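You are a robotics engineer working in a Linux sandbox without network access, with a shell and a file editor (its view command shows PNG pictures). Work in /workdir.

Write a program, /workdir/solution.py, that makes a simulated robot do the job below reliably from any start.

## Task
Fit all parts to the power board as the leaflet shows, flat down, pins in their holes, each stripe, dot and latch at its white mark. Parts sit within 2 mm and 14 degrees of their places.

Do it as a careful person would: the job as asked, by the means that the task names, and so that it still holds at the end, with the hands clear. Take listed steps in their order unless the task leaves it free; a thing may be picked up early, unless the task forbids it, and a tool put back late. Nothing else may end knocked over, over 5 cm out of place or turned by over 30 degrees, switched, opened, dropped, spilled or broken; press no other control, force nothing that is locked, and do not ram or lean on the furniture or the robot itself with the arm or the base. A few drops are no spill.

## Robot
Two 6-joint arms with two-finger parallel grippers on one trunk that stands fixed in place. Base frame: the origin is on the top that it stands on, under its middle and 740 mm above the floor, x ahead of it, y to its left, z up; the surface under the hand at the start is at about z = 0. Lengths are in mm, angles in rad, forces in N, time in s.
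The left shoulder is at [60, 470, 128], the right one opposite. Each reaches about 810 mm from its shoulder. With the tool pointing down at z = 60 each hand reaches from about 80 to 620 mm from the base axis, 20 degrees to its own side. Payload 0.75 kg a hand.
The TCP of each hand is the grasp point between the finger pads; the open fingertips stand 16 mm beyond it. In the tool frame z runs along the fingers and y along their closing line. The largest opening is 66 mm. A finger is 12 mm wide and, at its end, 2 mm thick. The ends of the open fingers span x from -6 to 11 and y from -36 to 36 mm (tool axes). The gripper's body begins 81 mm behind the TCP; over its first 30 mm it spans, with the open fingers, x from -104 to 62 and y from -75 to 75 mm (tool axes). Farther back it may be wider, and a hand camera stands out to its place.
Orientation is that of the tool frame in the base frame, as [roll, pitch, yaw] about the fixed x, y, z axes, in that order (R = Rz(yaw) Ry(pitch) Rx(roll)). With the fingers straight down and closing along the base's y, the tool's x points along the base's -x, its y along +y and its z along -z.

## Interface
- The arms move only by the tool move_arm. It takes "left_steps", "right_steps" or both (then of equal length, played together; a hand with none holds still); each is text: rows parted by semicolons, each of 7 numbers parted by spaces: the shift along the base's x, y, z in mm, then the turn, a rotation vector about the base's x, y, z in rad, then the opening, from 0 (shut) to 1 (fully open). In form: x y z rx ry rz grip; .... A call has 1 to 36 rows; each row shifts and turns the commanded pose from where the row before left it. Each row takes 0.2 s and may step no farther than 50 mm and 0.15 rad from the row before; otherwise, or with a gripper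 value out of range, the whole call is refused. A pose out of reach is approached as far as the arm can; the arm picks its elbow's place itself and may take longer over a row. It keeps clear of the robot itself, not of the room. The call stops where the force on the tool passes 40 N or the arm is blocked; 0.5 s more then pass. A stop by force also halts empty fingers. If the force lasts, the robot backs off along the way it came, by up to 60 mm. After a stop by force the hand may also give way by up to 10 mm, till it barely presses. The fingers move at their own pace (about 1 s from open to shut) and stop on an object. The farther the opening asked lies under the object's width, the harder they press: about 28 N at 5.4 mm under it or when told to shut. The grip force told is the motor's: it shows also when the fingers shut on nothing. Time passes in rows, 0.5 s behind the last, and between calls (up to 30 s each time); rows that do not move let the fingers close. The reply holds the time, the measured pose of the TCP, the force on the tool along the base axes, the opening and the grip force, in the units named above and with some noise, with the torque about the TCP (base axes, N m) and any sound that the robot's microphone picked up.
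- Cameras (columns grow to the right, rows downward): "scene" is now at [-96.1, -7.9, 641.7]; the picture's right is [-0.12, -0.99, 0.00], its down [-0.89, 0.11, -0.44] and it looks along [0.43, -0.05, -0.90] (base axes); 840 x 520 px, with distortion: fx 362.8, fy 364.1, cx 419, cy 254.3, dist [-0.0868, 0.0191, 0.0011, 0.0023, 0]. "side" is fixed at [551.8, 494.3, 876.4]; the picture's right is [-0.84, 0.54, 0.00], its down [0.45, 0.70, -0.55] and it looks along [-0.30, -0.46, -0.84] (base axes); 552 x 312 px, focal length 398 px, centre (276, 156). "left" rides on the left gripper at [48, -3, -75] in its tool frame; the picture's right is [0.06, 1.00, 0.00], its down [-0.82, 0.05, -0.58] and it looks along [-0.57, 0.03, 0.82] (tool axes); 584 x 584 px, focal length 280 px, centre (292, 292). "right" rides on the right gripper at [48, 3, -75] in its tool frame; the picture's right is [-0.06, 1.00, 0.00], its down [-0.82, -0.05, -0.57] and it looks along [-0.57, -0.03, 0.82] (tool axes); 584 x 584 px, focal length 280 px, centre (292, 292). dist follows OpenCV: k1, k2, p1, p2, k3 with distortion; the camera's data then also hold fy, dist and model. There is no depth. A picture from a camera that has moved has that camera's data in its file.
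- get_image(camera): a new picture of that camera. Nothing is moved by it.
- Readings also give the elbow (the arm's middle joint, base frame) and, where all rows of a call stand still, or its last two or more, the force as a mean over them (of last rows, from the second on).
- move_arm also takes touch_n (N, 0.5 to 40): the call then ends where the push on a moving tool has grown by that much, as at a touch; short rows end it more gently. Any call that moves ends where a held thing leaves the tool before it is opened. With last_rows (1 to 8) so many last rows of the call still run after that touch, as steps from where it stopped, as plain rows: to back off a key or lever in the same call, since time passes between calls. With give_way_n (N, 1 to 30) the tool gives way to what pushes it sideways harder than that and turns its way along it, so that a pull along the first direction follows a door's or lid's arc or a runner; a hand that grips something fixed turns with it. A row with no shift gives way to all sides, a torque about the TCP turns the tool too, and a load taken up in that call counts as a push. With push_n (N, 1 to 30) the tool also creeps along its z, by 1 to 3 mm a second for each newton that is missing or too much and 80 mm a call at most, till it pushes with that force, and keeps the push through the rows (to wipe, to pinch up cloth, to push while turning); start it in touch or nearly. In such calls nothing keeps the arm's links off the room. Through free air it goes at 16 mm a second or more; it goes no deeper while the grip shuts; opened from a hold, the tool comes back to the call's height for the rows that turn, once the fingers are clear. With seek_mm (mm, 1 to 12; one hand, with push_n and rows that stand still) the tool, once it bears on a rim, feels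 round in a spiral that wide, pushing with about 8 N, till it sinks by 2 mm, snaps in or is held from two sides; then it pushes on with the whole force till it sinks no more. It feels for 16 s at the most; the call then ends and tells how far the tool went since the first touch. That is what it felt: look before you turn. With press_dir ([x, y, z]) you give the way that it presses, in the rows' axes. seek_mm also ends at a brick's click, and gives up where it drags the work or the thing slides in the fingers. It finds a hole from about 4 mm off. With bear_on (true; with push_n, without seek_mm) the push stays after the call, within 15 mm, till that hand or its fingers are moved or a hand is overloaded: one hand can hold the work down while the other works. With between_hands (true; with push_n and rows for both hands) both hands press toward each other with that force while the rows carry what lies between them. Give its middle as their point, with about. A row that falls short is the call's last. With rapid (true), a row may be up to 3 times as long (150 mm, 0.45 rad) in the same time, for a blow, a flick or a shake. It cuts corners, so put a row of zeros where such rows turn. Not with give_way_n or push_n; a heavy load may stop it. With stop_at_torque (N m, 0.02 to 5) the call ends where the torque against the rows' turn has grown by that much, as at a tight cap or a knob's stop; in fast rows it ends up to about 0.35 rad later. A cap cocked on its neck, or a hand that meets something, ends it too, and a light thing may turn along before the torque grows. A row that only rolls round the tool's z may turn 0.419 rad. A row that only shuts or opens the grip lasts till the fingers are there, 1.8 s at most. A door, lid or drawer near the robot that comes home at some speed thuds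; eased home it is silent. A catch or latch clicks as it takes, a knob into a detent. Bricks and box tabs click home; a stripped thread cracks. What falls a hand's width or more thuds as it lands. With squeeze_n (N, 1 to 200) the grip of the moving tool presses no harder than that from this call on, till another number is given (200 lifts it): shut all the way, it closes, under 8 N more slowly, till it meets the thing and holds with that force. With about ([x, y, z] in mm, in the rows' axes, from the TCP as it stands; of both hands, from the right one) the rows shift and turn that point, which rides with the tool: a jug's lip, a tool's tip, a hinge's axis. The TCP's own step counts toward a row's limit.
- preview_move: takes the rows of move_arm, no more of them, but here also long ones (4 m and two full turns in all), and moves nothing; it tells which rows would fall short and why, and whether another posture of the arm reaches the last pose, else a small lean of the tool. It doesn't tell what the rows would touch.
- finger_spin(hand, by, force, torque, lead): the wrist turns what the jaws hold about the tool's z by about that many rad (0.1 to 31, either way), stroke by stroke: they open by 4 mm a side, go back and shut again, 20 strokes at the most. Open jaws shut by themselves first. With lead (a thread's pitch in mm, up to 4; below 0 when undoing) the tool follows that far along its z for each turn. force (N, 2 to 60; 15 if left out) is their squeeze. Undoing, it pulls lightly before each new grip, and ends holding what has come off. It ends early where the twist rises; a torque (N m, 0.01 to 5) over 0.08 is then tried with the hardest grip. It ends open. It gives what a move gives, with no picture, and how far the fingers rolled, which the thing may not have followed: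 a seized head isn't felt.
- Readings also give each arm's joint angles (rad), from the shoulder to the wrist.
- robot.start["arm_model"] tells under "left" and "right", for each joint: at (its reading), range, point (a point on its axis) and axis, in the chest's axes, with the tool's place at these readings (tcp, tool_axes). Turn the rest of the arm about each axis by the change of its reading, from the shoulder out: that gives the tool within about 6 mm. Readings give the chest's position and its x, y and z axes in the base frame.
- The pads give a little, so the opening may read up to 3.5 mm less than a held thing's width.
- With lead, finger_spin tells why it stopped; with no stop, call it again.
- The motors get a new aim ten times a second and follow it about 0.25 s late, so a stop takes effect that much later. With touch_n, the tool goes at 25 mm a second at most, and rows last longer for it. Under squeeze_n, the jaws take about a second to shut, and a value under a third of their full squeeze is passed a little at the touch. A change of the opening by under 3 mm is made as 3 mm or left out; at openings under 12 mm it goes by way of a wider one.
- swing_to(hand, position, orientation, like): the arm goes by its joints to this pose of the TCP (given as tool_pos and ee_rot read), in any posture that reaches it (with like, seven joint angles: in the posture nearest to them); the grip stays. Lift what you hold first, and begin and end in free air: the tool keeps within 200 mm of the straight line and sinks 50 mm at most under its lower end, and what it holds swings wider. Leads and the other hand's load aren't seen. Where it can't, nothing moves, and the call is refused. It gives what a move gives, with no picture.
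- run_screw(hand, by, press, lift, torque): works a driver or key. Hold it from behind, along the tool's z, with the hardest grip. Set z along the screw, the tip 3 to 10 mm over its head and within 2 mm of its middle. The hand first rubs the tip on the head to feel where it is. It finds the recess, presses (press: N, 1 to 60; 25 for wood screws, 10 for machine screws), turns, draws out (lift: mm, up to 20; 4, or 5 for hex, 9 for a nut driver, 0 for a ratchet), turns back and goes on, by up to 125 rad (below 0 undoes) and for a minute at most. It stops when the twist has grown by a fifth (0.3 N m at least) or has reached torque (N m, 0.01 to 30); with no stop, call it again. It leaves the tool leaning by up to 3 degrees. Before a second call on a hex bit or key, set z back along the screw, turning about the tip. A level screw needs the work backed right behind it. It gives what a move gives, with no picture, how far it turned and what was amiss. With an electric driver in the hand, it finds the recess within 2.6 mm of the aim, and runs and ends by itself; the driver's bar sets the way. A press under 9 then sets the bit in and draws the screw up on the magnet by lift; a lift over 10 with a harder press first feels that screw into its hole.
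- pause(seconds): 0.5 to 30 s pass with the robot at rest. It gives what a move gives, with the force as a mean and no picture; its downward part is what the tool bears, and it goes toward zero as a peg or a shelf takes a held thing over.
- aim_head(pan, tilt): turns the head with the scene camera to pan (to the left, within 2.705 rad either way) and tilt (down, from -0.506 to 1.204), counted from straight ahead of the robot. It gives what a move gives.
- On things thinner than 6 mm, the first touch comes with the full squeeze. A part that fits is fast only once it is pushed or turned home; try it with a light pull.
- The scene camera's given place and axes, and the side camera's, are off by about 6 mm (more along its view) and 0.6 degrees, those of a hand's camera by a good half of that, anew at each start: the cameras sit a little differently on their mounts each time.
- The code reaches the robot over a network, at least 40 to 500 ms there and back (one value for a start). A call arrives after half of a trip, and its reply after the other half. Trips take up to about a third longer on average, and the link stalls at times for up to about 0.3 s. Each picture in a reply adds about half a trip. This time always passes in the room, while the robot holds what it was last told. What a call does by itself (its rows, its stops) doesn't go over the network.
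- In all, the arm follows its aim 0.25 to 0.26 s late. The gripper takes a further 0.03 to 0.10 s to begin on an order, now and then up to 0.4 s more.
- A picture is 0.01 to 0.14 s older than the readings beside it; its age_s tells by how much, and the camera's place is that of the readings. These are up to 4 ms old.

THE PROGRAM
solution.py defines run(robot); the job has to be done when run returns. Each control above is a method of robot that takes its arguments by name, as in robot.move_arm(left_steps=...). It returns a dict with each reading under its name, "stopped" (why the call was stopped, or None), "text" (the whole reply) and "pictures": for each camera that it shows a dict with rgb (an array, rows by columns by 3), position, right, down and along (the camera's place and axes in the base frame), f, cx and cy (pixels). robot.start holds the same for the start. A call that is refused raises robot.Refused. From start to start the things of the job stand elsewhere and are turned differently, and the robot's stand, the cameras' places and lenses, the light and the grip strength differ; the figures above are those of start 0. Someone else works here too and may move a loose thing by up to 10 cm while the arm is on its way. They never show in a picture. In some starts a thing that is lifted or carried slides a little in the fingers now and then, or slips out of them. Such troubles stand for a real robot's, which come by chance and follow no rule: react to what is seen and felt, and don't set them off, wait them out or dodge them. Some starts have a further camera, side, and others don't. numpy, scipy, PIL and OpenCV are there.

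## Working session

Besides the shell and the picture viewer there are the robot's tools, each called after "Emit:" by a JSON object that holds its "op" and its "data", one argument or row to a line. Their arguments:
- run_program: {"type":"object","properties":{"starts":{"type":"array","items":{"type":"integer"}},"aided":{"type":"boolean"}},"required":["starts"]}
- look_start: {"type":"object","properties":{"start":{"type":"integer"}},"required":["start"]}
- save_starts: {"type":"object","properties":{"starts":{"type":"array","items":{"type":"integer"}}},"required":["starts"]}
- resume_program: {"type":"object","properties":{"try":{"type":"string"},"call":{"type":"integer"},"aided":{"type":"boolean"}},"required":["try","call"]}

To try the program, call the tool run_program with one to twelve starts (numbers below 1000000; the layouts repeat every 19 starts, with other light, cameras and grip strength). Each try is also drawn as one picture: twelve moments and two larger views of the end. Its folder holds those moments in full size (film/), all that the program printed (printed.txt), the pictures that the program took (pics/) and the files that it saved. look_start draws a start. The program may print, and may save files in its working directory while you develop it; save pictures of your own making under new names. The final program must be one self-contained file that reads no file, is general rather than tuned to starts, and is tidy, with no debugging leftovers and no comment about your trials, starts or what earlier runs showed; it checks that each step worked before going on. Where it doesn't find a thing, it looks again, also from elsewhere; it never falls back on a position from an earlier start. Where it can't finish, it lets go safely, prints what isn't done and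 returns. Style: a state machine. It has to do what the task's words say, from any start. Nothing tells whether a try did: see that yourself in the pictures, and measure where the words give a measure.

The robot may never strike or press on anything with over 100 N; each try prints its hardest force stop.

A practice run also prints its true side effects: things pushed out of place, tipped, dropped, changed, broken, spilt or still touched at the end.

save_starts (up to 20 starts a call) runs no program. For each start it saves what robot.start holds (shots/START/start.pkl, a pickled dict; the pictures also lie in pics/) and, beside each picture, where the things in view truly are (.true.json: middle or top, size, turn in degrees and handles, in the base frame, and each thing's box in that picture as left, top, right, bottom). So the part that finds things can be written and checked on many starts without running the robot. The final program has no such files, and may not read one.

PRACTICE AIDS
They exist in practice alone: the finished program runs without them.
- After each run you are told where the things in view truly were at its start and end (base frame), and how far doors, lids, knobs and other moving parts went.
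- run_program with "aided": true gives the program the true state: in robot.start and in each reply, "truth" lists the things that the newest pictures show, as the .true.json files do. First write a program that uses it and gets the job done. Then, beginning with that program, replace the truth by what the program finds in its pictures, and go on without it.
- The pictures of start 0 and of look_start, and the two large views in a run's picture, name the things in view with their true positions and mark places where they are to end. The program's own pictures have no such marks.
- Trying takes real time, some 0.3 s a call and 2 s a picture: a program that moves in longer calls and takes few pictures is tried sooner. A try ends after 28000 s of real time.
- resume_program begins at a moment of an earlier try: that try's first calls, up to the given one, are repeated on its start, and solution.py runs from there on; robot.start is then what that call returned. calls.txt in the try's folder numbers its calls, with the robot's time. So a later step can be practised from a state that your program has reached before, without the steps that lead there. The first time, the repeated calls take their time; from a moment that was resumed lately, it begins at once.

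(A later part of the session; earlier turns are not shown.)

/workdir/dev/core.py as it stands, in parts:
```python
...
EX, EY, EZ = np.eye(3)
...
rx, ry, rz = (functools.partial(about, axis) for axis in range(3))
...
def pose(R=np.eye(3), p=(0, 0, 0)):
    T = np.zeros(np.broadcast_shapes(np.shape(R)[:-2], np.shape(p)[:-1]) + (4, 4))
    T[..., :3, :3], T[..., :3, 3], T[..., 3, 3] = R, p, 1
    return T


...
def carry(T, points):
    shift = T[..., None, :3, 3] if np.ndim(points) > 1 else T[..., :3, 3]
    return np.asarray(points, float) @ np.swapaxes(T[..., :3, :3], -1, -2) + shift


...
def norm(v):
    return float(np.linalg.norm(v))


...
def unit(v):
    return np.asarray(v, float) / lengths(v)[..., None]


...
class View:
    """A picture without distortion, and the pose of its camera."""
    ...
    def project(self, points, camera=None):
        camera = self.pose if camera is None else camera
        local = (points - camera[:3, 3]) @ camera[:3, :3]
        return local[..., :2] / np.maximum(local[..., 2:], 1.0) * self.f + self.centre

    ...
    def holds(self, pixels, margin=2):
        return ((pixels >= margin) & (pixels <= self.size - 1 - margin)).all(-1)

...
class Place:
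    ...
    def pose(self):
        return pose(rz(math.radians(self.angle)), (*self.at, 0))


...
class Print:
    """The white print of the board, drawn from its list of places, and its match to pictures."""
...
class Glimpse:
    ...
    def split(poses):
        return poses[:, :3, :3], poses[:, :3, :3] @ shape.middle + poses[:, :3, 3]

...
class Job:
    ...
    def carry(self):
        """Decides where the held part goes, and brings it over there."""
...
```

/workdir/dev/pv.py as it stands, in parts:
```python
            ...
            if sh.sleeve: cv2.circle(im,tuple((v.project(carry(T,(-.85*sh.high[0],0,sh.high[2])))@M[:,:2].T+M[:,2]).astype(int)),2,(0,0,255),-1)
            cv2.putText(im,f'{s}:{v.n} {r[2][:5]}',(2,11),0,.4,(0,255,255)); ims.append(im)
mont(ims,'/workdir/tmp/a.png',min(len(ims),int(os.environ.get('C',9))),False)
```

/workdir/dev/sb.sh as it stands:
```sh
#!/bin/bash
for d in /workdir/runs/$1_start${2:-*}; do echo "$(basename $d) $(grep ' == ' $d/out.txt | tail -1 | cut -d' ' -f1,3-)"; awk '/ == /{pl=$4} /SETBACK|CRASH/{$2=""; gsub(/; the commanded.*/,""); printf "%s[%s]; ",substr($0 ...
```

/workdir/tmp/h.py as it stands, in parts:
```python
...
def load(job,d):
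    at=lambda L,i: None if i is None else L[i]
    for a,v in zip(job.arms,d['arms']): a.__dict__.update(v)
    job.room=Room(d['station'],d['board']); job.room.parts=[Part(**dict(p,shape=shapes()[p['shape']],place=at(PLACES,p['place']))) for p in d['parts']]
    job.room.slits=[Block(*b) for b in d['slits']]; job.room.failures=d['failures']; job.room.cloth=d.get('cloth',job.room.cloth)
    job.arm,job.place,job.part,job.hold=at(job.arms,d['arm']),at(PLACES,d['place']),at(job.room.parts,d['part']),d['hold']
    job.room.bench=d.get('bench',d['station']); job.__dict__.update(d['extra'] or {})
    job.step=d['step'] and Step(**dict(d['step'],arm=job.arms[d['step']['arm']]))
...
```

Emit:
{"op": "run_program", "data": {
  "starts": [72,73,74,75,76,78,80,82,84,86,88,90]
}}

```text
start 72: the program ran to its end; ended at 2461 s after 1494 calls; force stops 0; side effects: none; picture: runs/028_start72/film.png
truly, at the start (base frame, mm): power board middle [310.0, 10.0, 19.0], turned -90.0 degrees; mains connector middle [115.0, 285.0, 5.0], turned 80.0 degrees; output connector middle [446.0, -217.0, 13.0], turned 136.0 degrees; backlight connector middle [230.0, -366.0, 5.0], turned 120.0 degrees; relay middle [82.0, 136.0, 10.0], turned -62.0 degrees; drum choke middle [173.0, -105.0, 14.0], turned -12.0 degrees; film capacitor middle [212.0, 344.0, 10.0], turned -115.0 degrees; film capacitor middle [428.0, 348.0, 12.0], turned 169.0 degrees; line choke middle [350.0, 359.0, 8.0], turned -170.0 degrees; small transformer middle [448.0, 52.0, 19.0], turned 7.0 degrees; large transformer middle [435.0, 134.0, 23.0], turned 139.0 degrees; small capacitor middle [152.0, -309.0, 6.0], turned -150.0 degrees; small capacitor middle [473.0, 97.0, 6.0], turned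 -13.0 degrees; small capacitor middle [369.0, -333.0, 7.0], turned 168.0 degrees; small capacitor middle [270.0, -283.0, 23.0], turned 0.0 degrees; heat sink middle [459.0, 256.0, 17.0], turned -152.0 degrees
truly, at the end (base frame, mm): power board middle [310.0, 10.0, 19.0], turned -90.0 degrees; mains connector middle [259.0, 110.0, 28.0], turned -89.0 degrees; output connector middle [343.0, -94.0, 28.0], turned 179.0 degrees; backlight connector middle [279.0, -94.0, 28.0], turned 180.0 degrees; relay middle [316.0, 70.0, 30.0], turned -90.0 degrees; drum choke middle [260.0, -16.0, 30.0], turned -81.0 degrees; film capacitor middle [302.0, 109.0, 32.0], turned -90.0 degrees; film capacitor middle [363.0, 70.0, 32.0], turned 90.0 degrees; line choke middle [350.0, 109.0, 33.0], turned -90.0 degrees; small transformer middle [264.0, 68.0, 31.0], turned -89.0 degrees; large transformer middle [309.0, -16.0, 35.0], turned -90.0 degrees; small capacitor middle [293.0, -59.0, 32.0], turned 93.0 degrees; small capacitor middle [361.0, -59.0, 32.0], turned -92.0 degrees; small capacitor middle [260.0, -58.0, 32.0], turned 91.0 degrees; small capacitor middle [327.0, -59.0, 32.0], turned -92.0 degrees; heat sink middle [294.0, 26.0, 38.0], turned -90.0 degrees
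All parts are fitted.
fitted 17 setbacks 10.5 cpu 197 rss 267

start 73: the program ran to its end; ended at 2768 s after 1571 calls; force stops 0; side effects: none; picture: runs/028_start73/film.png
truly, at the start (base frame, mm): power board middle [360.0, -40.0, 19.0], turned -90.0 degrees; mains connector middle [239.0, 139.0, 19.0], turned 177.0 degrees; output connector middle [490.0, -335.0, 13.0], turned 77.0 degrees; backlight connector middle [303.0, -400.0, 5.0], turned -27.0 degrees; relay middle [151.0, 76.0, 10.0], turned 161.0 degrees; drum choke middle [198.0, 41.0, 6.0], turned 173.0 degrees; film capacitor middle [243.0, -94.0, 14.0], turned 150.0 degrees; film capacitor middle [355.0, 249.0, 22.0], turned 0.0 degrees; line choke middle [362.0, 305.0, 8.0], turned 9.0 degrees; small transformer middle [478.0, -32.0, 19.0], turned -128.0 degrees; large transformer middle [479.0, -94.0, 23.0], turned 87.0 degrees; small capacitor middle [180.0, -265.0, 7.0], turned 7.0 degrees; small capacitor middle [355.0, -221.0, 22.0], turned -90.0 degrees; small capacitor middle [436.0, -376.0, 7.0], turned 92.0 degrees; small capacitor middle [519.0, -277.0, 8.0], turned -90.0 degrees; heat sink middle [440.0, 251.0, 28.0], turned 0.0 degrees
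truly, at the end (base frame, mm): power board middle [360.0, -39.0, 19.0], turned -90.0 degrees; mains connector middle [309.0, 60.0, 28.0], turned -90.0 degrees; output connector middle [392.0, -144.0, 28.0], turned 180.0 degrees; backlight connector middle [328.0, -143.0, 28.0], turned -180.0 degrees; relay middle [367.0, 20.0, 30.0], turned -90.0 degrees; drum choke middle [310.0, -65.0, 30.0], turned -90.0 degrees; film capacitor middle [353.0, 60.0, 32.0], turned -90.0 degrees; film capacitor middle [413.0, 20.0, 32.0], turned 90.0 degrees; line choke middle [400.0, 60.0, 33.0], turned 91.0 degrees; small transformer middle [315.0, 19.0, 31.0], turned -90.0 degrees; large transformer middle [359.0, -65.0, 35.0], turned -90.0 degrees; small capacitor middle [344.0, -108.0, 32.0], turned 92.0 degrees; small capacitor middle [412.0, -109.0, 32.0], turned -92.0 degrees; small capacitor middle [309.0, -108.0, 32.0], turned 95.0 degrees; small capacitor middle [378.0, -108.0, 32.0], turned -90.0 degrees; heat sink middle [345.0, -24.0, 38.0], turned -90.0 degrees
All parts are fitted.
fitted 17 setbacks 12.5 cpu 211 rss 268

start 74: the program ran to its end; ended at 2086 s after 1209 calls; force stops 0; side effects: none; picture: runs/028_start74/film.png
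truly, at the start (base frame, mm): power board middle [265.0, 16.0, 19.0], turned -22.0 degrees; mains connector middle [236.0, 186.0, 19.0], turned -180.0 degrees; output connector middle [334.0, -316.0, 7.0], turned 174.0 degrees; backlight connector middle [175.0, -341.0, 5.0], turned 15.0 degrees; relay middle [117.0, 216.0, 10.0], turned 107.0 degrees; drum choke middle [220.0, -171.0, 20.0], turned -90.0 degrees; film capacitor middle [176.0, 286.0, 14.0], turned -77.0 degrees; film capacitor middle [305.0, 299.0, 22.0], turned 0.0 degrees; line choke middle [305.0, 245.0, 23.0], turned -90.0 degrees; small transformer middle [470.0, 73.0, 10.0], turned 0.0 degrees; large transformer middle [390.0, 191.0, 25.0], turned -90.0 degrees; small capacitor middle [168.0, -270.0, 14.0], turned 30.0 degrees; small capacitor middle [305.0, -171.0, 22.0], turned -90.0 degrees; small capacitor middle [388.0, -224.0, 23.0], turned 0.0 degrees; small capacitor middle [255.0, -270.0, 23.0], turned -37.0 degrees; heat sink middle [456.0, 306.0, 17.0], turned -92.0 degrees
truly, at the end (base frame, mm): power board middle [263.0, 17.0, 19.0], turned -22.0 degrees; mains connector middle [152.0, 7.0, 28.0], turned -22.0 degrees; output connector middle [372.0, 7.0, 28.0], turned -112.0 degrees; backlight connector middle [348.0, -52.0, 28.0], turned -112.0 degrees; relay middle [210.0, 45.0, 30.0], turned -22.0 degrees; drum choke middle [269.0, -39.0, 30.0], turned 160.0 degrees; film capacitor middle [169.0, 47.0, 32.0], turned 158.0 degrees; film capacitor middle [227.0, 88.0, 32.0], turned -22.0 degrees; line choke middle [186.0, 91.0, 33.0], turned -22.0 degrees; small transformer middle [193.0, -5.0, 31.0], turned -22.0 degrees; large transformer middle [287.0, 5.0, 35.0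], turned -22.0 degrees; small capacitor middle [308.0, -56.0, 32.0], turned 159.0 degrees; small capacitor middle [346.0, 38.0, 32.0], turned -17.0 degrees; small capacitor middle [334.0, 7.0, 32.0], turned -26.0 degrees; small capacitor middle [321.0, -25.0, 32.0], turned 162.0 degrees; heat sink middle [243.0, 7.0, 38.0], turned -22.0 degrees
All parts are fitted.
fitted 17 setbacks 6.5 cpu 192 rss 270

start 75: the program ran to its end; ended at 2369 s after 1494 calls; force stops 0; side effects: none; picture: runs/028_start75/film.png
truly, at the start (base frame, mm): power board middle [310.0, 10.0, 19.0], turned -90.0 degrees; mains connector middle [221.0, 299.0, 18.0], turned -90.0 degrees; output connector middle [453.0, -226.0, 13.0], turned -159.0 degrees; backlight connector middle [60.0, -253.0, 5.0], turned -67.0 degrees; relay middle [194.0, 150.0, 18.0], turned -89.0 degrees; drum choke middle [199.0, 40.0, 15.0], turned -45.0 degrees; film capacitor middle [98.0, 212.0, 6.0], turned -146.0 degrees; film capacitor middle [446.0, 255.0, 14.0], turned 5.0 degrees; line choke middle [305.0, 245.0, 23.0], turned -90.0 degrees; small transformer middle [471.0, 39.0, 13.0], turned 101.0 degrees; large transformer middle [446.0, 209.0, 23.0], turned -107.0 degrees; small capacitor middle [91.0, -216.0, 7.0], turned 20.0 degrees; small capacitor middle [474.0, -184.0, 7.0], turned 0.0 degrees; small capacitor middle [441.0, -292.0, 14.0], turned 91.0 degrees; small capacitor middle [278.0, -325.0, 6.0], turned 175.0 degrees; heat sink middle [463.0, 317.0, 16.0], turned -88.0 degrees
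truly, at the end (base frame, mm): power board middle [310.0, 10.0, 19.0], turned -90.0 degrees; mains connector middle [260.0, 110.0, 28.0], turned -90.0 degrees; output connector middle [343.0, -94.0, 28.0], turned -180.0 degrees; backlight connector middle [278.0, -94.0, 28.0], turned -180.0 degrees; relay middle [316.0, 70.0, 30.0], turned -91.0 degrees; drum choke middle [260.0, -16.0, 30.0], turned -90.0 degrees; film capacitor middle [363.0, 70.0, 32.0], turned 90.0 degrees; film capacitor middle [302.0, 109.0, 32.0], turned 90.0 degrees; line choke middle [350.0, 109.0, 33.0], turned 90.0 degrees; small transformer middle [265.0, 68.0, 31.0], turned -89.0 degrees; large transformer middle [309.0, -16.0, 35.0], turned -91.0 degrees; small capacitor middle [294.0, -59.0, 32.0], turned 93.0 degrees; small capacitor middle [361.0, -58.0, 32.0], turned -89.0 degrees; small capacitor middle [328.0, -58.0, 32.0], turned -94.0 degrees; small capacitor middle [259.0, -59.0, 32.0], turned 87.0 degrees; heat sink middle [294.0, 26.0, 38.0], turned -90.0 degrees
All parts are fitted.
fitted 17 setbacks 13.0 cpu 227 rss 267

start 76: the program ran to its end; ended at 2676 s after 1506 calls; force stops 0; side effects: none; picture: runs/028_start76/film.png
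truly, at the start (base frame, mm): power board middle [310.0, 10.0, 19.0], turned -90.0 degrees; mains connector middle [134.0, 234.0, 5.0], turned -56.0 degrees; output connector middle [430.0, -326.0, 6.0], turned 178.0 degrees; backlight connector middle [94.0, -184.0, 5.0], turned -18.0 degrees; relay middle [70.0, 115.0, 10.0], turned -26.0 degrees; drum choke middle [164.0, -52.0, 14.0], turned -81.0 degrees; film capacitor middle [164.0, 124.0, 14.0], turned -134.0 degrees; film capacitor middle [314.0, 337.0, 9.0], turned -1.0 degrees; line choke middle [305.0, 245.0, 23.0], turned -90.0 degrees; small transformer middle [305.0, 191.0, 21.0], turned 90.0 degrees; large transformer middle [441.0, 122.0, 23.0], turned 29.0 degrees; small capacitor middle [174.0, -350.0, 7.0], turned 9.0 degrees; small capacitor middle [471.0, -191.0, 13.0], turned 84.0 degrees; small capacitor middle [447.0, -260.0, 15.0], turned 3.0 degrees; small capacitor middle [317.0, -326.0, 6.0], turned -163.0 degrees; heat sink middle [390.0, 302.0, 28.0], turned 0.0 degrees
truly, at the end (base frame, mm): power board middle [310.0, 10.0, 19.0], turned -90.0 degrees; mains connector middle [259.0, 110.0, 28.0], turned -90.0 degrees; output connector middle [343.0, -93.0, 28.0], turned -180.0 degrees; backlight connector middle [278.0, -94.0, 28.0], turned -180.0 degrees; relay middle [317.0, 70.0, 30.0], turned -90.0 degrees; drum choke middle [260.0, -15.0, 30.0], turned 91.0 degrees; film capacitor middle [302.0, 110.0, 32.0], turned -90.0 degrees; film capacitor middle [363.0, 70.0, 32.0], turned 90.0 degrees; line choke middle [351.0, 109.0, 33.0], turned -90.0 degrees; small transformer middle [264.0, 69.0, 31.0], turned -90.0 degrees; large transformer middle [308.0, -16.0, 35.0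], turned -89.0 degrees; small capacitor middle [259.0, -58.0, 32.0], turned 91.0 degrees; small capacitor middle [362.0, -58.0, 32.0], turned -93.0 degrees; small capacitor middle [328.0, -58.0, 32.0], turned -93.0 degrees; small capacitor middle [293.0, -59.0, 32.0], turned 88.0 degrees; heat sink middle [294.0, 26.0, 38.0], turned -89.0 degrees
All parts are fitted.
fitted 17 setbacks 15.5 cpu 209 rss 279

start 78: the program ran to its end; ended at 2833 s after 1310 calls; force stops 0; side effects: none; picture: runs/028_start78/film.png
truly, at the start (base frame, mm): power board middle [360.0, 10.0, 19.0], turned -90.0 degrees; mains connector middle [204.0, 296.0, 8.0], turned -104.0 degrees; output connector middle [318.0, -269.0, 19.0], turned -11.0 degrees; backlight connector middle [188.0, -274.0, 5.0], turned -131.0 degrees; relay middle [270.0, 191.0, 20.0], turned 0.0 degrees; drum choke middle [218.0, 148.0, 14.0], turned 170.0 degrees; film capacitor middle [240.0, 16.0, 14.0], turned 80.0 degrees; film capacitor middle [355.0, 299.0, 22.0], turned 0.0 degrees; line choke middle [355.0, 245.0, 23.0], turned -90.0 degrees; small transformer middle [388.0, 198.0, 21.0], turned -90.0 degrees; large transformer middle [488.0, 194.0, 24.0], turned 108.0 degrees; small capacitor middle [209.0, -345.0, 7.0], turned -77.0 degrees; small capacitor middle [321.0, -178.0, 23.0], turned 0.0 degrees; small capacitor middle [355.0, -225.0, 22.0], turned 0.0 degrees; small capacitor middle [506.0, -316.0, 13.0], turned -175.0 degrees; heat sink middle [466.0, 361.0, 9.0], turned -24.0 degrees
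truly, at the end (base frame, mm): power board middle [359.0, 11.0, 19.0], turned -90.0 degrees; mains connector middle [308.0, 110.0, 28.0], turned -90.0 degrees; output connector middle [390.0, -94.0, 28.0], turned 180.0 degrees; backlight connector middle [327.0, -93.0, 28.0], turned -180.0 degrees; relay middle [364.0, 71.0, 30.0], turned -90.0 degrees; drum choke middle [309.0, -15.0, 30.0], turned -80.0 degrees; film capacitor middle [351.0, 110.0, 32.0], turned 90.0 degrees; film capacitor middle [411.0, 71.0, 32.0], turned -90.0 degrees; line choke middle [399.0, 109.0, 33.0], turned 90.0 degrees; small transformer middle [312.0, 69.0, 31.0], turned -90.0 degrees; large transformer middle [357.0, -16.0, 35.0], turned -90.0 degrees; small capacitor middle [308.0, -58.0, 32.0], turned 85.0 degrees; small capacitor middle [410.0, -59.0, 32.0], turned -92.0 degrees; small capacitor middle [376.0, -58.0, 32.0], turned -91.0 degrees; small capacitor middle [341.0, -58.0, 32.0], turned 89.0 degrees; heat sink middle [342.0, 27.0, 38.0], turned -90.0 degrees
All parts are fitted.
fitted 17 setbacks 6.5 cpu 182 rss 270

start 80: the program ran to its end; ended at 1903 s after 1334 calls; force stops 0; side effects: none; picture: runs/028_start80/film.png
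truly, at the start (base frame, mm): power board middle [360.0, -40.0, 19.0], turned -90.0 degrees; mains connector middle [252.0, 295.0, 6.0], turned -166.0 degrees; output connector middle [499.0, -323.0, 13.0], turned -124.0 degrees; backlight connector middle [299.0, -399.0, 5.0], turned -90.0 degrees; relay middle [121.0, 151.0, 10.0], turned 130.0 degrees; drum choke middle [195.0, -227.0, 7.0], turned -165.0 degrees; film capacitor middle [219.0, 73.0, 14.0], turned 9.0 degrees; film capacitor middle [355.0, 249.0, 22.0], turned 0.0 degrees; line choke middle [355.0, 195.0, 23.0], turned -90.0 degrees; small transformer middle [484.0, -28.0, 19.0], turned 166.0 degrees; large transformer middle [517.0, 178.0, 20.0], turned 30.0 degrees; small capacitor middle [150.0, -301.0, 7.0], turned -38.0 degrees; small capacitor middle [520.0, 37.0, 6.0], turned 151.0 degrees; small capacitor middle [355.0, -275.0, 22.0], turned 0.0 degrees; small capacitor middle [343.0, -431.0, 7.0], turned 92.0 degrees; heat sink middle [409.0, 308.0, 9.0], turned 179.0 degrees
truly, at the end (base frame, mm): power board middle [360.0, -40.0, 19.0], turned -90.0 degrees; mains connector middle [309.0, 60.0, 28.0], turned -90.0 degrees; output connector middle [392.0, -144.0, 28.0], turned -179.0 degrees; backlight connector middle [329.0, -144.0, 28.0], turned -180.0 degrees; relay middle [366.0, 20.0, 30.0], turned -90.0 degrees; drum choke middle [311.0, -65.0, 30.0], turned 92.0 degrees; film capacitor middle [352.0, 59.0, 32.0], turned -90.0 degrees; film capacitor middle [412.0, 20.0, 32.0], turned 90.0 degrees; line choke middle [400.0, 60.0, 33.0], turned -90.0 degrees; small transformer middle [314.0, 19.0, 31.0], turned -90.0 degrees; large transformer middle [358.0, -66.0,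 35.0], turned -90.0 degrees; small capacitor middle [343.0, -108.0, 32.0], turned 90.0 degrees; small capacitor middle [378.0, -109.0, 32.0], turned -88.0 degrees; small capacitor middle [412.0, -109.0, 32.0], turned -93.0 degrees; small capacitor middle [309.0, -108.0, 32.0], turned 92.0 degrees; heat sink middle [344.0, -24.0, 38.0], turned -90.0 degrees
All parts are fitted.
fitted 17 setbacks 11.0 cpu 199 rss 262

start 82: the program ran to its end; ended at 3104 s after 1600 calls; force stops 0; side effects: none; picture: runs/028_start82/film.png
truly, at the start (base frame, mm): power board middle [360.0, -40.0, 19.0], turned -90.0 degrees; mains connector middle [245.0, 66.0, 13.0], turned -43.0 degrees; output connector middle [488.0, -375.0, 5.0], turned -166.0 degrees; backlight connector middle [230.0, -267.0, 18.0], turned -24.0 degrees; relay middle [227.0, 115.0, 18.0], turned 12.0 degrees; drum choke middle [225.0, -124.0, 14.0], turned 81.0 degrees; film capacitor middle [161.0, 87.0, 6.0], turned -166.0 degrees; film capacitor middle [468.0, 286.0, 13.0], turned 30.0 degrees; line choke middle [355.0, 195.0, 23.0], turned -90.0 degrees; small transformer middle [458.0, 145.0, 21.0], turned -54.0 degrees; large transformer middle [484.0, 68.0, 23.0], turned -105.0 degrees; small capacitor middle [234.0, -371.0, 6.0], turned 30.0 degrees; small capacitor middle [355.0, -221.0, 22.0], turned -90.0 degrees; small capacitor middle [481.0, -333.0, 17.0], turned 83.0 degrees; small capacitor middle [414.0, -336.0, 23.0], turned 180.0 degrees; heat sink middle [362.0, 285.0, 16.0], turned 180.0 degrees
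truly, at the end (base frame, mm): power board middle [358.0, -39.0, 19.0], turned -90.0 degrees; mains connector middle [307.0, 61.0, 28.0], turned -89.0 degrees; output connector middle [390.0, -143.0, 28.0], turned -180.0 degrees; backlight connector middle [327.0, -143.0, 28.0], turned -180.0 degrees; relay middle [363.0, 21.0, 30.0], turned -90.0 degrees; drum choke middle [308.0, -65.0, 30.0], turned 90.0 degrees; film capacitor middle [350.0, 59.0, 32.0], turned 91.0 degrees; film capacitor middle [410.0, 21.0, 32.0], turned 91.0 degrees; line choke middle [397.0, 60.0, 33.0], turned 90.0 degrees; small transformer middle [312.0, 18.0, 31.0], turned -90.0 degrees; large transformer middle [356.0, -66.0, 35.0], turned -90.0 degrees; small capacitor middle [307.0, -108.0, 32.0], turned 88.0 degrees; small capacitor middle [409.0, -108.0, 32.0], turned -93.0 degrees; small capacitor middle [341.0, -109.0, 32.0], turned 88.0 degrees; small capacitor middle [375.0, -108.0, 32.0], turned -88.0 degrees; heat sink middle [342.0, -24.0, 38.0], turned -90.0 degrees
All parts are fitted.
fitted 17 setbacks 11.5 cpu 219 rss 270

start 84: the program ran to its end; ended at 2365 s after 1517 calls; force stops 0; side effects: none; picture: runs/028_start84/film.png
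truly, at the start (base frame, mm): power board middle [253.0, -42.0, 19.0], turned -159.0 degrees; mains connector middle [155.0, 126.0, 7.0], turned 93.0 degrees; output connector middle [324.0, -379.0, 6.0], turned 17.0 degrees; backlight connector middle [222.0, -409.0, 5.0], turned 8.0 degrees; relay middle [50.0, 79.0, 10.0], turned 26.0 degrees; drum choke middle [145.0, -220.0, 6.0], turned -87.0 degrees; film capacitor middle [153.0, 273.0, 11.0], turned 0.0 degrees; film capacitor middle [390.0, 301.0, 12.0], turned -174.0 degrees; line choke middle [470.0, 259.0, 12.0], turned 94.0 degrees; small transformer middle [453.0, 128.0, 19.0], turned -13.0 degrees; large transformer middle [390.0, 141.0, 25.0], turned -90.0 degrees; small capacitor middle [94.0, -291.0, 7.0], turned 17.0 degrees; small capacitor middle [451.0, -16.0, 14.0], turned -108.0 degrees; small capacitor middle [281.0, -366.0, 11.0], turned 172.0 degrees; small capacitor middle [470.0, -323.0, 10.0], turned -140.0 degrees; heat sink middle [354.0, 306.0, 9.0], turned -20.0 degrees
truly, at the end (base frame, mm): power board middle [253.0, -42.0, 19.0], turned -159.0 degrees; mains connector middle [328.0, 41.0, 28.0], turned -158.0 degrees; output connector middle [168.0, -110.0, 28.0], turned 112.0 degrees; backlight connector middle [145.0, -50.0, 28.0], turned 111.0 degrees; relay middle [312.0, -26.0, 30.0], turned -159.0 degrees; drum choke middle [211.0, -5.0, 30.0], turned -155.0 degrees; film capacitor middle [328.0, -70.0, 32.0], turned -159.0 degrees; film capacitor middle [343.0, 1.0, 32.0], turned 21.0 degrees; line choke middle [360.0, -44.0, 33.0], turned -160.0 degrees; small transformer middle [291.0, 21.0, 31.0], turned -159.0 degrees; large transformer middle [228.0, -50.0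, 35.0], turned -159.0 degrees; small capacitor middle [207.0, -114.0, 32.0], turned -158.0 degrees; small capacitor middle [195.0, -83.0, 32.0], turned -160.0 degrees; small capacitor middle [183.0, -51.0, 32.0], turned 19.0 degrees; small capacitor middle [170.0, -20.0, 32.0], turned 21.0 degrees; heat sink middle [263.0, -22.0, 38.0], turned -159.0 degrees
All parts are fitted.
fitted 17 setbacks 12.5 cpu 207 rss 284

start 86: the program ran to its end; ended at 2877 s after 1557 calls; force stops 0; side effects: none; picture: runs/028_start86/film.png
truly, at the start (base frame, mm): power board middle [310.0, 10.0, 19.0], turned -90.0 degrees; mains connector middle [130.0, 87.0, 6.0], turned 80.0 degrees; output connector middle [447.0, -238.0, 13.0], turned -172.0 degrees; backlight connector middle [172.0, -242.0, 14.0], turned -82.0 degrees; relay middle [143.0, 239.0, 10.0], turned 8.0 degrees; drum choke middle [207.0, -38.0, 14.0], turned -117.0 degrees; film capacitor middle [108.0, -12.0, 6.0], turned 30.0 degrees; film capacitor middle [450.0, 291.0, 14.0], turned -146.0 degrees; line choke middle [305.0, 245.0, 23.0], turned -90.0 degrees; small transformer middle [427.0, 68.0, 19.0], turned -88.0 degrees; large transformer middle [390.0, 191.0, 25.0], turned -90.0 degrees; small capacitor middle [253.0, -387.0, 7.0], turned -141.0 degrees; small capacitor middle [443.0, -67.0, 14.0], turned -52.0 degrees; small capacitor middle [342.0, -269.0, 23.0], turned -180.0 degrees; small capacitor middle [381.0, -270.0, 23.0], turned -143.0 degrees; heat sink middle [404.0, 358.0, 9.0], turned -159.0 degrees
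truly, at the end (base frame, mm): power board middle [310.0, 9.0, 19.0], turned -90.0 degrees; mains connector middle [260.0, 109.0, 28.0], turned -90.0 degrees; output connector middle [341.0, -95.0, 28.0], turned 180.0 degrees; backlight connector middle [278.0, -95.0, 28.0], turned 180.0 degrees; relay middle [317.0, 69.0, 30.0], turned -90.0 degrees; drum choke middle [260.0, -17.0, 30.0], turned -89.0 degrees; film capacitor middle [303.0, 108.0, 32.0], turned 89.0 degrees; film capacitor middle [362.0, 69.0, 32.0], turned -90.0 degrees; line choke middle [351.0, 107.0, 33.0], turned 89.0 degrees; small transformer middle [265.0, 67.0, 31.0], turned -90.0 degrees; large transformer middle [308.0, -17.0, 35.0], turned -91.0 degrees; small capacitor middle [259.0, -59.0, 32.0], turned 86.0 degrees; small capacitor middle [361.0, -61.0, 32.0], turned -90.0 degrees; small capacitor middle [327.0, -60.0, 32.0], turned -88.0 degrees; small capacitor middle [293.0, -60.0, 32.0], turned 93.0 degrees; heat sink middle [295.0, 25.0, 38.0], turned -91.0 degrees
All parts are fitted.
fitted 17 setbacks 12.0 cpu 223 rss 293

start 88: the program ran to its end; ended at 2936 s after 1632 calls; force stops 0; side effects: none; picture: runs/028_start88/film.png
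truly, at the start (base frame, mm): power board middle [360.0, -40.0, 19.0], turned -90.0 degrees; mains connector middle [158.0, 118.0, 5.0], turned 34.0 degrees; output connector middle [485.0, -382.0, 13.0], turned 128.0 degrees; backlight connector middle [194.0, -311.0, 9.0], turned 119.0 degrees; relay middle [247.0, 42.0, 18.0], turned 114.0 degrees; drum choke middle [219.0, -242.0, 14.0], turned 2.0 degrees; film capacitor middle [164.0, 177.0, 6.0], turned -72.0 degrees; film capacitor middle [510.0, 220.0, 14.0], turned -97.0 degrees; line choke middle [298.0, 301.0, 8.0], turned 16.0 degrees; small transformer middle [520.0, 33.0, 11.0], turned 121.0 degrees; large transformer middle [477.0, 140.0, 25.0], turned -158.0 degrees; small capacitor middle [267.0, -410.0, 7.0], turned -45.0 degrees; small capacitor middle [465.0, -107.0, 14.0], turned -154.0 degrees; small capacitor middle [360.0, -369.0, 8.0], turned -178.0 degrees; small capacitor middle [526.0, -316.0, 7.0], turned 179.0 degrees; heat sink middle [401.0, 310.0, 9.0], turned 24.0 degrees
truly, at the end (base frame, mm): power board middle [361.0, -40.0, 19.0], turned -90.0 degrees; mains connector middle [311.0, 60.0, 28.0], turned -90.0 degrees; output connector middle [393.0, -144.0, 28.0], turned -180.0 degrees; backlight connector middle [330.0, -144.0, 28.0], turned 180.0 degrees; relay middle [368.0, 20.0, 30.0], turned -90.0 degrees; drum choke middle [312.0, -65.0, 30.0], turned -88.0 degrees; film capacitor middle [414.0, 20.0, 32.0], turned 90.0 degrees; film capacitor middle [353.0, 59.0, 32.0], turned 90.0 degrees; line choke middle [401.0, 59.0, 33.0], turned 90.0 degrees; small transformer middle [315.0, 18.0, 31.0], turned -90.0 degrees; large transformer middle [359.0, -65.0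, 35.0], turned -90.0 degrees; small capacitor middle [311.0, -108.0, 32.0], turned 93.0 degrees; small capacitor middle [413.0, -109.0, 32.0], turned -87.0 degrees; small capacitor middle [345.0, -108.0, 32.0], turned 92.0 degrees; small capacitor middle [378.0, -108.0, 32.0], turned -89.0 degrees; heat sink middle [345.0, -24.0, 38.0], turned -90.0 degrees
All parts are fitted.
fitted 17 setbacks 14.0 cpu 200 rss 262

start 90: the program ran to its end; ended at 2817 s after 1581 calls; force stops 0; side effects: none; picture: runs/028_start90/film.png
truly, at the start (base frame, mm): power board middle [360.0, -40.0, 19.0], turned -90.0 degrees; mains connector middle [200.0, 254.0, 8.0], turned 65.0 degrees; output connector middle [491.0, -369.0, 5.0], turned -179.0 degrees; backlight connector middle [273.0, -425.0, 5.0], turned -140.0 degrees; relay middle [223.0, -3.0, 18.0], turned 128.0 degrees; drum choke middle [230.0, -120.0, 14.0], turned -127.0 degrees; film capacitor middle [240.0, -56.0, 14.0], turned 12.0 degrees; film capacitor middle [473.0, 285.0, 13.0], turned -86.0 degrees; line choke middle [421.0, 195.0, 23.0], turned -46.0 degrees; small transformer middle [483.0, 42.0, 19.0], turned 46.0 degrees; large transformer middle [440.0, 141.0, 25.0], turned -90.0 degrees; small capacitor middle [188.0, -347.0, 6.0], turned 87.0 degrees; small capacitor middle [413.0, -227.0, 23.0], turned -151.0 degrees; small capacitor middle [369.0, -323.0, 23.0], turned 135.0 degrees; small capacitor middle [440.0, -383.0, 7.0], turned 22.0 degrees; heat sink middle [440.0, 251.0, 28.0], turned 0.0 degrees
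truly, at the end (base frame, mm): power board middle [356.0, -41.0, 19.0], turned -90.0 degrees; mains connector middle [305.0, 58.0, 28.0], turned -91.0 degrees; output connector middle [387.0, -146.0, 28.0], turned 180.0 degrees; backlight connector middle [324.0, -145.0, 28.0], turned 179.0 degrees; relay middle [362.0, 18.0, 30.0], turned -90.0 degrees; drum choke middle [306.0, -68.0, 30.0], turned -86.0 degrees; film capacitor middle [349.0, 58.0, 32.0], turned 90.0 degrees; film capacitor middle [408.0, 18.0, 32.0], turned 90.0 degrees; line choke middle [396.0, 58.0, 33.0], turned -90.0 degrees; small transformer middle [310.0, 17.0, 31.0], turned -90.0 degrees; large transformer middle [354.0, -67.0, 35.0], turned -91.0 degrees; small capacitor middle [338.0, -111.0, 32.0], turned 91.0 degrees; small capacitor middle [406.0, -111.0, 32.0], turned -92.0 degrees; small capacitor middle [373.0, -111.0, 32.0], turned -90.0 degrees; small capacitor middle [304.0, -110.0, 32.0], turned 91.0 degrees; heat sink middle [341.0, -26.0, 38.0], turned -90.0 degrees
All parts are fitted.
fitted 17 setbacks 10.0 cpu 205 rss 265
```

```bash
cd /workdir; bash dev/sb.sh 028; ls runs/028_start72/film | head -20; python3 -c "
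from PIL import Image; import glob
for f in sorted(glob.glob('runs/028_start72/film/*'))[-3:]+['runs/028_start72/film.png']: print(f, Image.open(f).size if f.endswith('png') else '')"
```

```text
028_start72 1493 finish Q1 t=2456 cpu=197 real=4590
1477 review[Q1]; 
028_start73 1570 finish Q1 t=2762 cpu=211 real=5022
1202 insert nodrop[C1]; 1271 insert nodrop[C1]; 1340 stand nodrop[C1]; 1548 review[Q1]; 
028_start74 1208 finish Q1 t=2081 cpu=192 real=4428
1192 review[Q1]; 
028_start75 1493 finish Q1 t=2365 cpu=227 real=3914
829 shun[C2]; 1467 review[Q1]; 
028_start76 1505 finish Q1 t=2671 cpu=209 real=4441
262 shun[CN3]; 276 shun[CN3]; 1119 lift stopped in row 5 (right hand): the held thing left the tool[C5]; 1485 review[Q1]; 
028_start78 1309 finish Q1 t=2827 cpu=182 real=5494
981 grasp the fingers shut on nothing[C1]; 1287 review[Q1]; 
028_start80 1333 finish Q1 t=1899 cpu=199 real=3357
1305 review[Q1]; 
028_start82 1599 finish Q1 t=3099 cpu=219 real=6209
1184 insert nodrop[C1]; 1253 insert nodrop[C1]; 1322 stand nodrop[C1]; 1581 review[Q1]; 
028_start84 1516 finish Q1 t=2360 cpu=207 real=4626
398 shun[K1]; 1492 review[Q1]; 
028_start86 1556 finish Q1 t=2870 cpu=223 real=5407
870 grasp the fingers shut on nothing[C2]; 1534 review[Q1]; 
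028_start88 1631 finish Q1 t=2930 cpu=200 real=5084
1323 grasp the fingers have caught something else[C1]; 1615 review[Q1]; 
028_start90 1580 finish Q1 t=2807 cpu=205 real=5686
1336 stand nodrop[C1]; 1562 review[Q1]; 
00_0s.png
01_43s.png
02_137s.png
03_226s.png
04_351s.png
05_551s.png
06_848s.png
07_1051s.png
08_1295s.png
09_1597s.png
10_2070s.png
11_2461s.png
runs/028_start72/film/09_1597s.png (640, 400)
runs/028_start72/film/10_2070s.png (640, 400)
runs/028_start72/film/11_2461s.png (640, 400)
runs/028_start72/film.png (1280, 1000)
```

View /workdir/runs/028_start72/film.png

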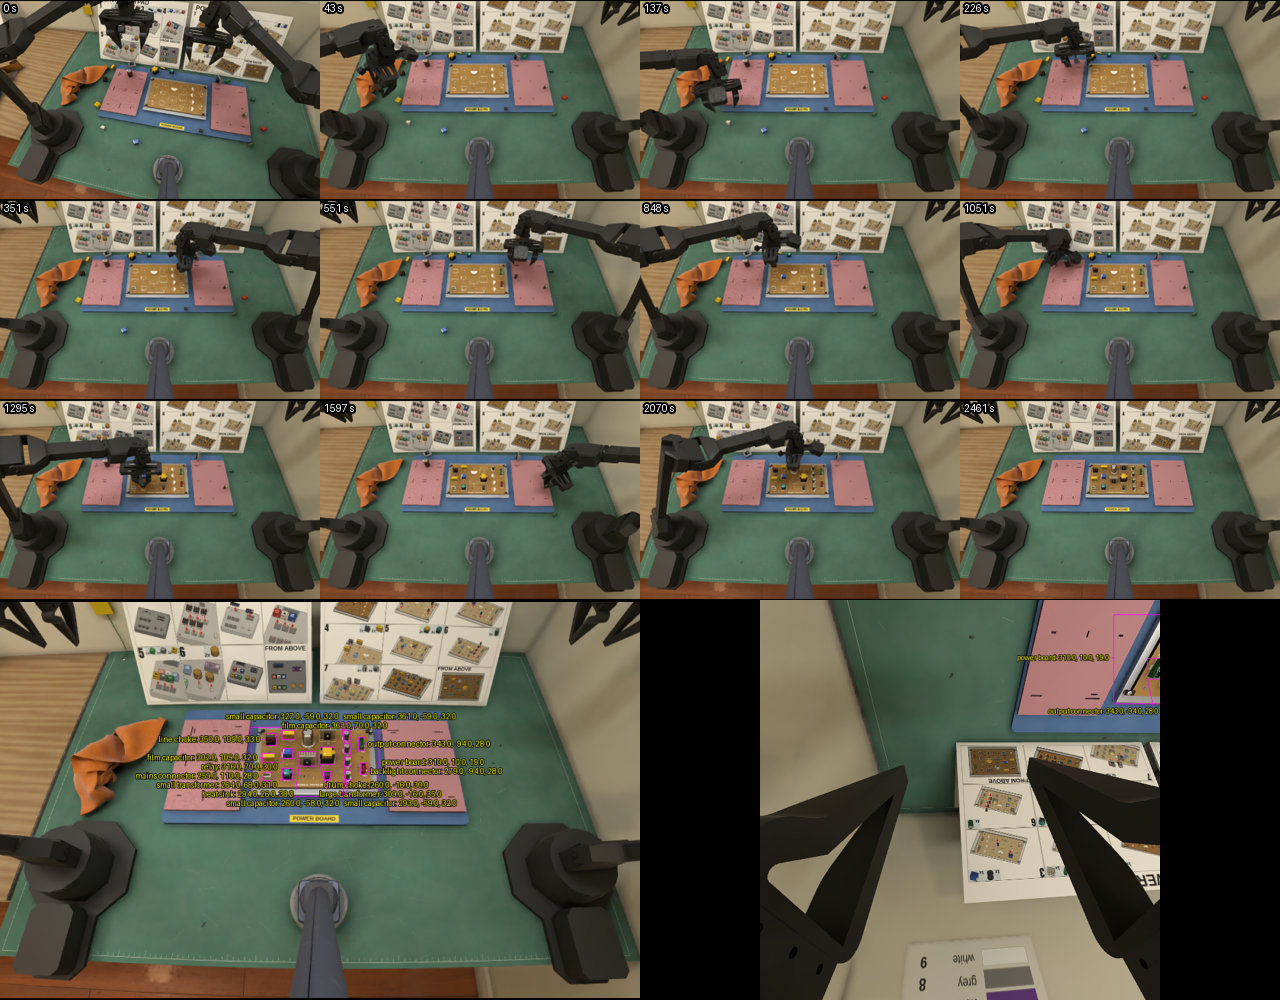

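```bash
cd /workdir; for s in 72 73 74 75 76 78 80 82 84 86 88 90; do awk '/ == review/{r=1} r && /CHECK (C1|D1)/' runs/028_start$s/out.txt | sed -E 's/ +/ /g; s/\[ /[/g' | sed "s/^/$s: /" | cut -c1-150; done; cat dev/rv.py | head -60; ls runs/028_start72/pics | tail -4; cat runs/028_start72/pics/$(ls runs/028_start72/pics | grep json | tail -1) | tr -d ' \n' | cut -c1-500
```

```text
72: 1485 CHECK D1 q 0.8 tight 0.8 [0.4 0.5 -0. -0. -0. -0.2] [0.5 0.5 0. -0.2 -0.5 -0.1] s 2.9 2.9
72: 1489 CHECK C1 q 2.3 tight 2.3 [0.2 -0. 0.1 -0. -0.1 -0.7] [0.2 -0. 0.2 -0. -0.2 -0.7] s 2.8 2.8
73: 1556 CHECK D1 q 0.9 tight 0.8 [-0.5 0.4 -0. -0.1 -0.1 0. ] [5.5 1. 10.9 -51.3 -28.9 -14.6] s 1.5 2.6
73: 1560 CHECK D1 q 0.9 tight 0.9 [-0.5 0.4 -0.1 -0.1 -0.1 -0.2] [-0.4 0.3 -0.2 -0.3 -0.4 -0.3] s 2.7 2.7
73: 1562 CHECK C1 q 2.0 tight 1.9 [-0.5 -0.2 -0. 0. -0.1 -1.3] [-0.3 -0.1 -0.3 -0.1 -0.5 -1.8] s 2.7 2.7
74: 1206 CHECK D1 q 0.8 tight 0.8 [0.5 -0.2 -0.1 0. 0.1 -0.8] [0.5 0. -0.7 0.1 0.4 -0.9] s 2.9 2.8
74: 1206 CHECK C1 q 1.3 tight 1.3 [-0.1 -0.3 -0.1 0. -0. 1.7] [0. -0.2 -0.3 0.1 -0.3 3.5] s 2.9 2.9
75: 1477 CHECK D1 q 1.0 tight 1.0 [0.5 0.6 -0.1 -0. -0.1 0.2] [0.6 0.7 -0.3 0.1 -1.2 0.4] s 2.8 2.8
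75: 1483 CHECK C1 q 1.9 tight 2.1 [-0.4 0.1 -0. -0.1 -0. 2.6] [-0.4 0. -0. -0.7 -0.4 2.6] s 2.7 2.7
76: 1495 CHECK D1 q 1.7 tight 1.7 [0.3 0.1 0. 0. -0. -0.5] [0.3 0.1 -0.1 0.3 -1.6 -0.3] s 2.8 2.8
76: 1499 CHECK C1 q 2.1 tight 2.2 [-0.2 0.4 -0. 0. 0. -3. ] [-0.2 0.4 -0.1 0.1 -0. -2.7] s 3.0 2.9
78: 1299 CHECK D1 q 1.1 tight 1.1 [0.4 1. -0.2 -0.1 0. -0.3] [0.4 0.9 -0.4 -0.2 -0.8 -0.3] s 2.9 2.9
78: 1301 CHECK C1 q 2.1 tight 2.1 [-0.1 0.7 -0.1 -0. -0. 4.2] [-0.1 0.6 -0.3 -0.1 -0.3 4.3] s 2.9 2.9
80: 1317 CHECK D1 q 0.3 tight 0.1 [0.4 0.2 0. 0. -0. -1.1] [1.4 0.3 -0. 0.1 -4.2 -0.2] s 2.2 2.3
80: 1321 CHECK D1 q 0.7 tight 0.7 [0.7 0.4 0.1 -0. -0.1 0.2] [0.8 0.4 0.2 -0.3 -0.7 0.1] s 2.6 2.6
80: 1323 CHECK C1 q 2.0 tight 1.9 [0.5 -0.2 -0. -0.1 0. 3.1] [0.5 -0.3 -0.1 -0.4 -0.1 3.2] s 2.8 2.8
82: 1589 CHECK D1 q 2.0 tight 2.0 [0.9 -0.1 -0. 0. -0. -0.1] [0.9 0. -0.6 0.1 -0.8 -0.3] s 2.7 2.7
82: 1591 CHECK C1 q 1.6 tight 1.5 [0.5 0.3 0.1 -0. 0.1 -2.8] [0.5 0.4 0.1 -0.1 0.4 -2.5] s 3.0 2.9
84: 1496 CHECK D1 q 1.3 tight 1.1 [0.6 -0.2 -0.7 -0.7 -0.4 0.8] [0.6 -0.2 -0.7 -0.7 -0.4 0.8] s 2.9 2.7
84: 1500 CHECK C1 q 2.6 tight 2.6 [-0.3 0. -0. -0. -0. -1.9] [-0.3 -0.1 -0. -0.3 -0.1 -2.2] s 2.9 2.9
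86: 1542 CHECK D1 q 0.7 tight 0.7 [0.3 -0.6 -0.1 -0. -0. 0.1] [0.4 -0.5 -0.7 -0.1 -0.3 -0.2] s 2.9 2.9
86: 1548 CHECK C1 q 2.3 tight 2.3 [0.4 -0.2 0.1 -0. -0. -2.2] [0.5 -0.3 0.3 -0.3 -0.2 -1.7] s 2.8 2.8
88: 1623 CHECK D1 q 1.9 tight 1.9 [0.2 0.5 0.1 -0.1 -0. 0.1] [0.4 0.4 0.3 -0.3 -0.7 -0.1] s 2.9 2.9
88: 1625 CHECK C1 q 2.6 tight 2.6 [0.5 0.3 0.1 -0. 0.1 -2.5] [0.4 0.2 0.4 -0.1 0.1 -2.6] s 3.0 3.0
90: 1572 CHECK D1 q 1.4 tight 1.4 [0.4 0.4 -0. -0. -0. 0.2] [0.5 0.4 -0.1 0. -0.3 0.5] s 2.8 2.8
90: 1576 CHECK C1 q 2.4 tight 2.3 [0.6 0.1 0.1 -0. 0. 2.8] [0.5 0.2 0.6 0.3 -0.2 3.1] s 2.8 2.8
"""Helpers to look at a run: views by call number, overlays of fits."""
from data import *
def records(run):
    f=open(f'/workdir/runs/{run}/rec.pkl','rb')
    while True:
        try: yield pickle.load(f)
        except Exception: return
def loadrun(run):
    R=list(records(run)); files=sorted([f for f in glob.glob(f'/workdir/runs/{run}/pics/*.png') if f.endswith(('left.png','right.png'))],key=lambda f:int(os.path.basename(f).split('_')[0]))
    files=[f for f in files if int(os.path.basename(f).split('_')[0])>0]
    vs=[r for r in R if r[0]=='view']; files=files[len(files)-len(vs):] if len(files)>len(vs) else files
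    V={}
    for r,f in zip(vs,files):
        v=Lazy(); v.__dict__.update(r[3]); v.file=f; v.name=r[2]; v.n=r[1]; V[r[1]]=v
    return R,V
class Lazy(View):
    def __init__(s): pass
    def rgb(s): return np.ascontiguousarray(cv2.imread(s.file)[:,:,::-1])
def full(v,scale=1):
    im=np.ascontiguousarray(cv2.resize(v.rgb[::-1,::-1,::-1],None,fx=scale,fy=scale,interpolation=cv2.INTER_AREA if scale<1 else cv2.INTER_CUBIC)); cv2.putText(im,str(v.n),(3,14),0,.5,(0,255,255)); return im
def state_at(R,n):
    return [r for r in R if r[0]=='state' and r[1]<=n][-1]
def job_at(run,R,n):
    """A Job loaded from the last state record at or before call n."""
    ns={}; ns.update(globals()); exec(open('/workdir/dev/harness.py').read().split('def note')[0].split('SPY=None')[1].split('\n',1)[1],ns)
    s=run.split('start')[1]; st=pickle.load(open('/workdir/shots/0/start.pkl','rb'))
    job=Job(Fake(st)); r=state_at(R,n); ns['load'](job,r[4]); return job
if __name__=='__main__':
    # rv.py RUN full n n n | rv.py RUN fit n n n (all views of the fit)
    R,V=loadrun(sys.argv[1]); mode=sys.argv[2]; ns=[int(x) for x in sys.argv[3:]]; ims=[]
    if mode in('full','half'):
        ims=[full(V[max(k for k in V if k<=n)],1 if mode=='full' else .6) for n in ns]; cols=3 if mode=='full' else 4
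    else:
        for r in R:
            if r[0]=='fit' and r[1] in ns:
                kind,T,k=r[3]
                for v in [V[n] for n in sorted(V) if n<=r[1]][-k:]:
                    ims+=[overlay(v,shapes()[kind],T,230,shapes()[kind].radius+9,text=f'{v.n} {r[2][:14]}',lines=l) for l in ((0,1) if mode=='fit' else (1,))]
        cols=6
    mont(ims,'/workdir/tmp/a.png',min(cols,len(ims)),False)
996_right.json
996_right.png
998_right.json
998_right.png
{"position":[476.9,-222.0,131.8],"right":[0.3972,-0.744,-0.5372],"down":[-0.4454,-0.6681,0.596],"along":[-0.8024,0.0024,-0.5968],"f":279.6,"cx":292.0,"cy":292.0,"age_s":0.05}
```

```bash
cd /workdir/dev; export PYTHONPATH=.:../tmp:$PYTHONPATH; cat > endv.py <<'E'
"""endv.py RUNNO: close views of C1 and D1 from the last hand pictures of each try (needs only pics/ and the board's true pose)."""
import sys,glob,json,os,re
from core import *
run=sys.argv[1]; boards=eval(sys.argv[2]); tiles=[]; pr=Print()
for s,(x,y,a) in boards.items():
    fs=sorted([f for f in glob.glob(f'/workdir/runs/{run}_start{s}/pics/*.png') if f.endswith(('left.png','right.png'))],key=lambda f:int(os.path.basename(f).split('_')[0]))[-14:]
    board=pose(rz(np.radians(a)),(x,y,24)); vs=[]
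    for f in fs:
        d=json.load(open(f[:-4]+'.json')); d['rgb']=cv2.imread(f)[:,:,::-1]; v=View(d); v.n=os.path.basename(f).split('_')[0]; vs.append(v)
    p=carry(board,(4,44,12)); ok=[]
    for v in vs:
        px=v.project(p); r=v.pose[:3,3]-p
        if v.holds(px,90) and px[1]<380: ok.append((norm(r)+0.2*norm(px-(292,230)),v))
    ok.sort(key=lambda t:t[0]); pick=[ok[0][1]]
    far=[v for c,v in ok if unit(v.pose[:3,3]-p)@unit(pick[0].pose[:3,3]-p)<0.75]; pick.append(far[0] if far else ok[min(1,len(ok)-1)][1])
    for v in pick:
        px=v.project(p); h=68*v.f/norm(v.pose[:3,3]-p); up=v.project(p+10*EZ)-px; ang=np.degrees(np.arctan2(up[0],-up[1]))
        M=cv2.getRotationMatrix2D(tuple(map(float,px)),ang,160/h); M[:,2]+=160-px
        im=cv2.warpAffine(v.rgb[:,:,::-1],M,(320,320),flags=cv2.INTER_CUBIC)[30:290]; im=np.ascontiguousarray((255*(im/255.)**.75).astype(np.uint8))
        cv2.putText(im,f'{s}:{v.n}',(3,14),0,.5,(0,255,255)); tiles.append(im)
for k in range(0,len(tiles),12):
    t=tiles[k:k+12]; t+=[np.zeros_like(t[0])]*(-len(t)%4)
    cv2.imwrite(f'/workdir/tmp/end{k//12}.png',np.vstack([np.hstack(t[i:i+4]) for i in range(0,len(t),4)]))
E
python3 endv.py 028 "{72:(310,10,-90),73:(360,-39,-90),74:(263,17,-22),75:(310,10,-90),76:(310,10,-90),78:(359,11,-90),80:(360,-40,-90),82:(358,-39,-90),84:(253,-42,-159),86:(310,9,-90),88:(361,-40,-90),90:(356,-41,-90)}"; ls ../tmp/end*
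```

```text
../tmp/end0.png
../tmp/end1.png
```

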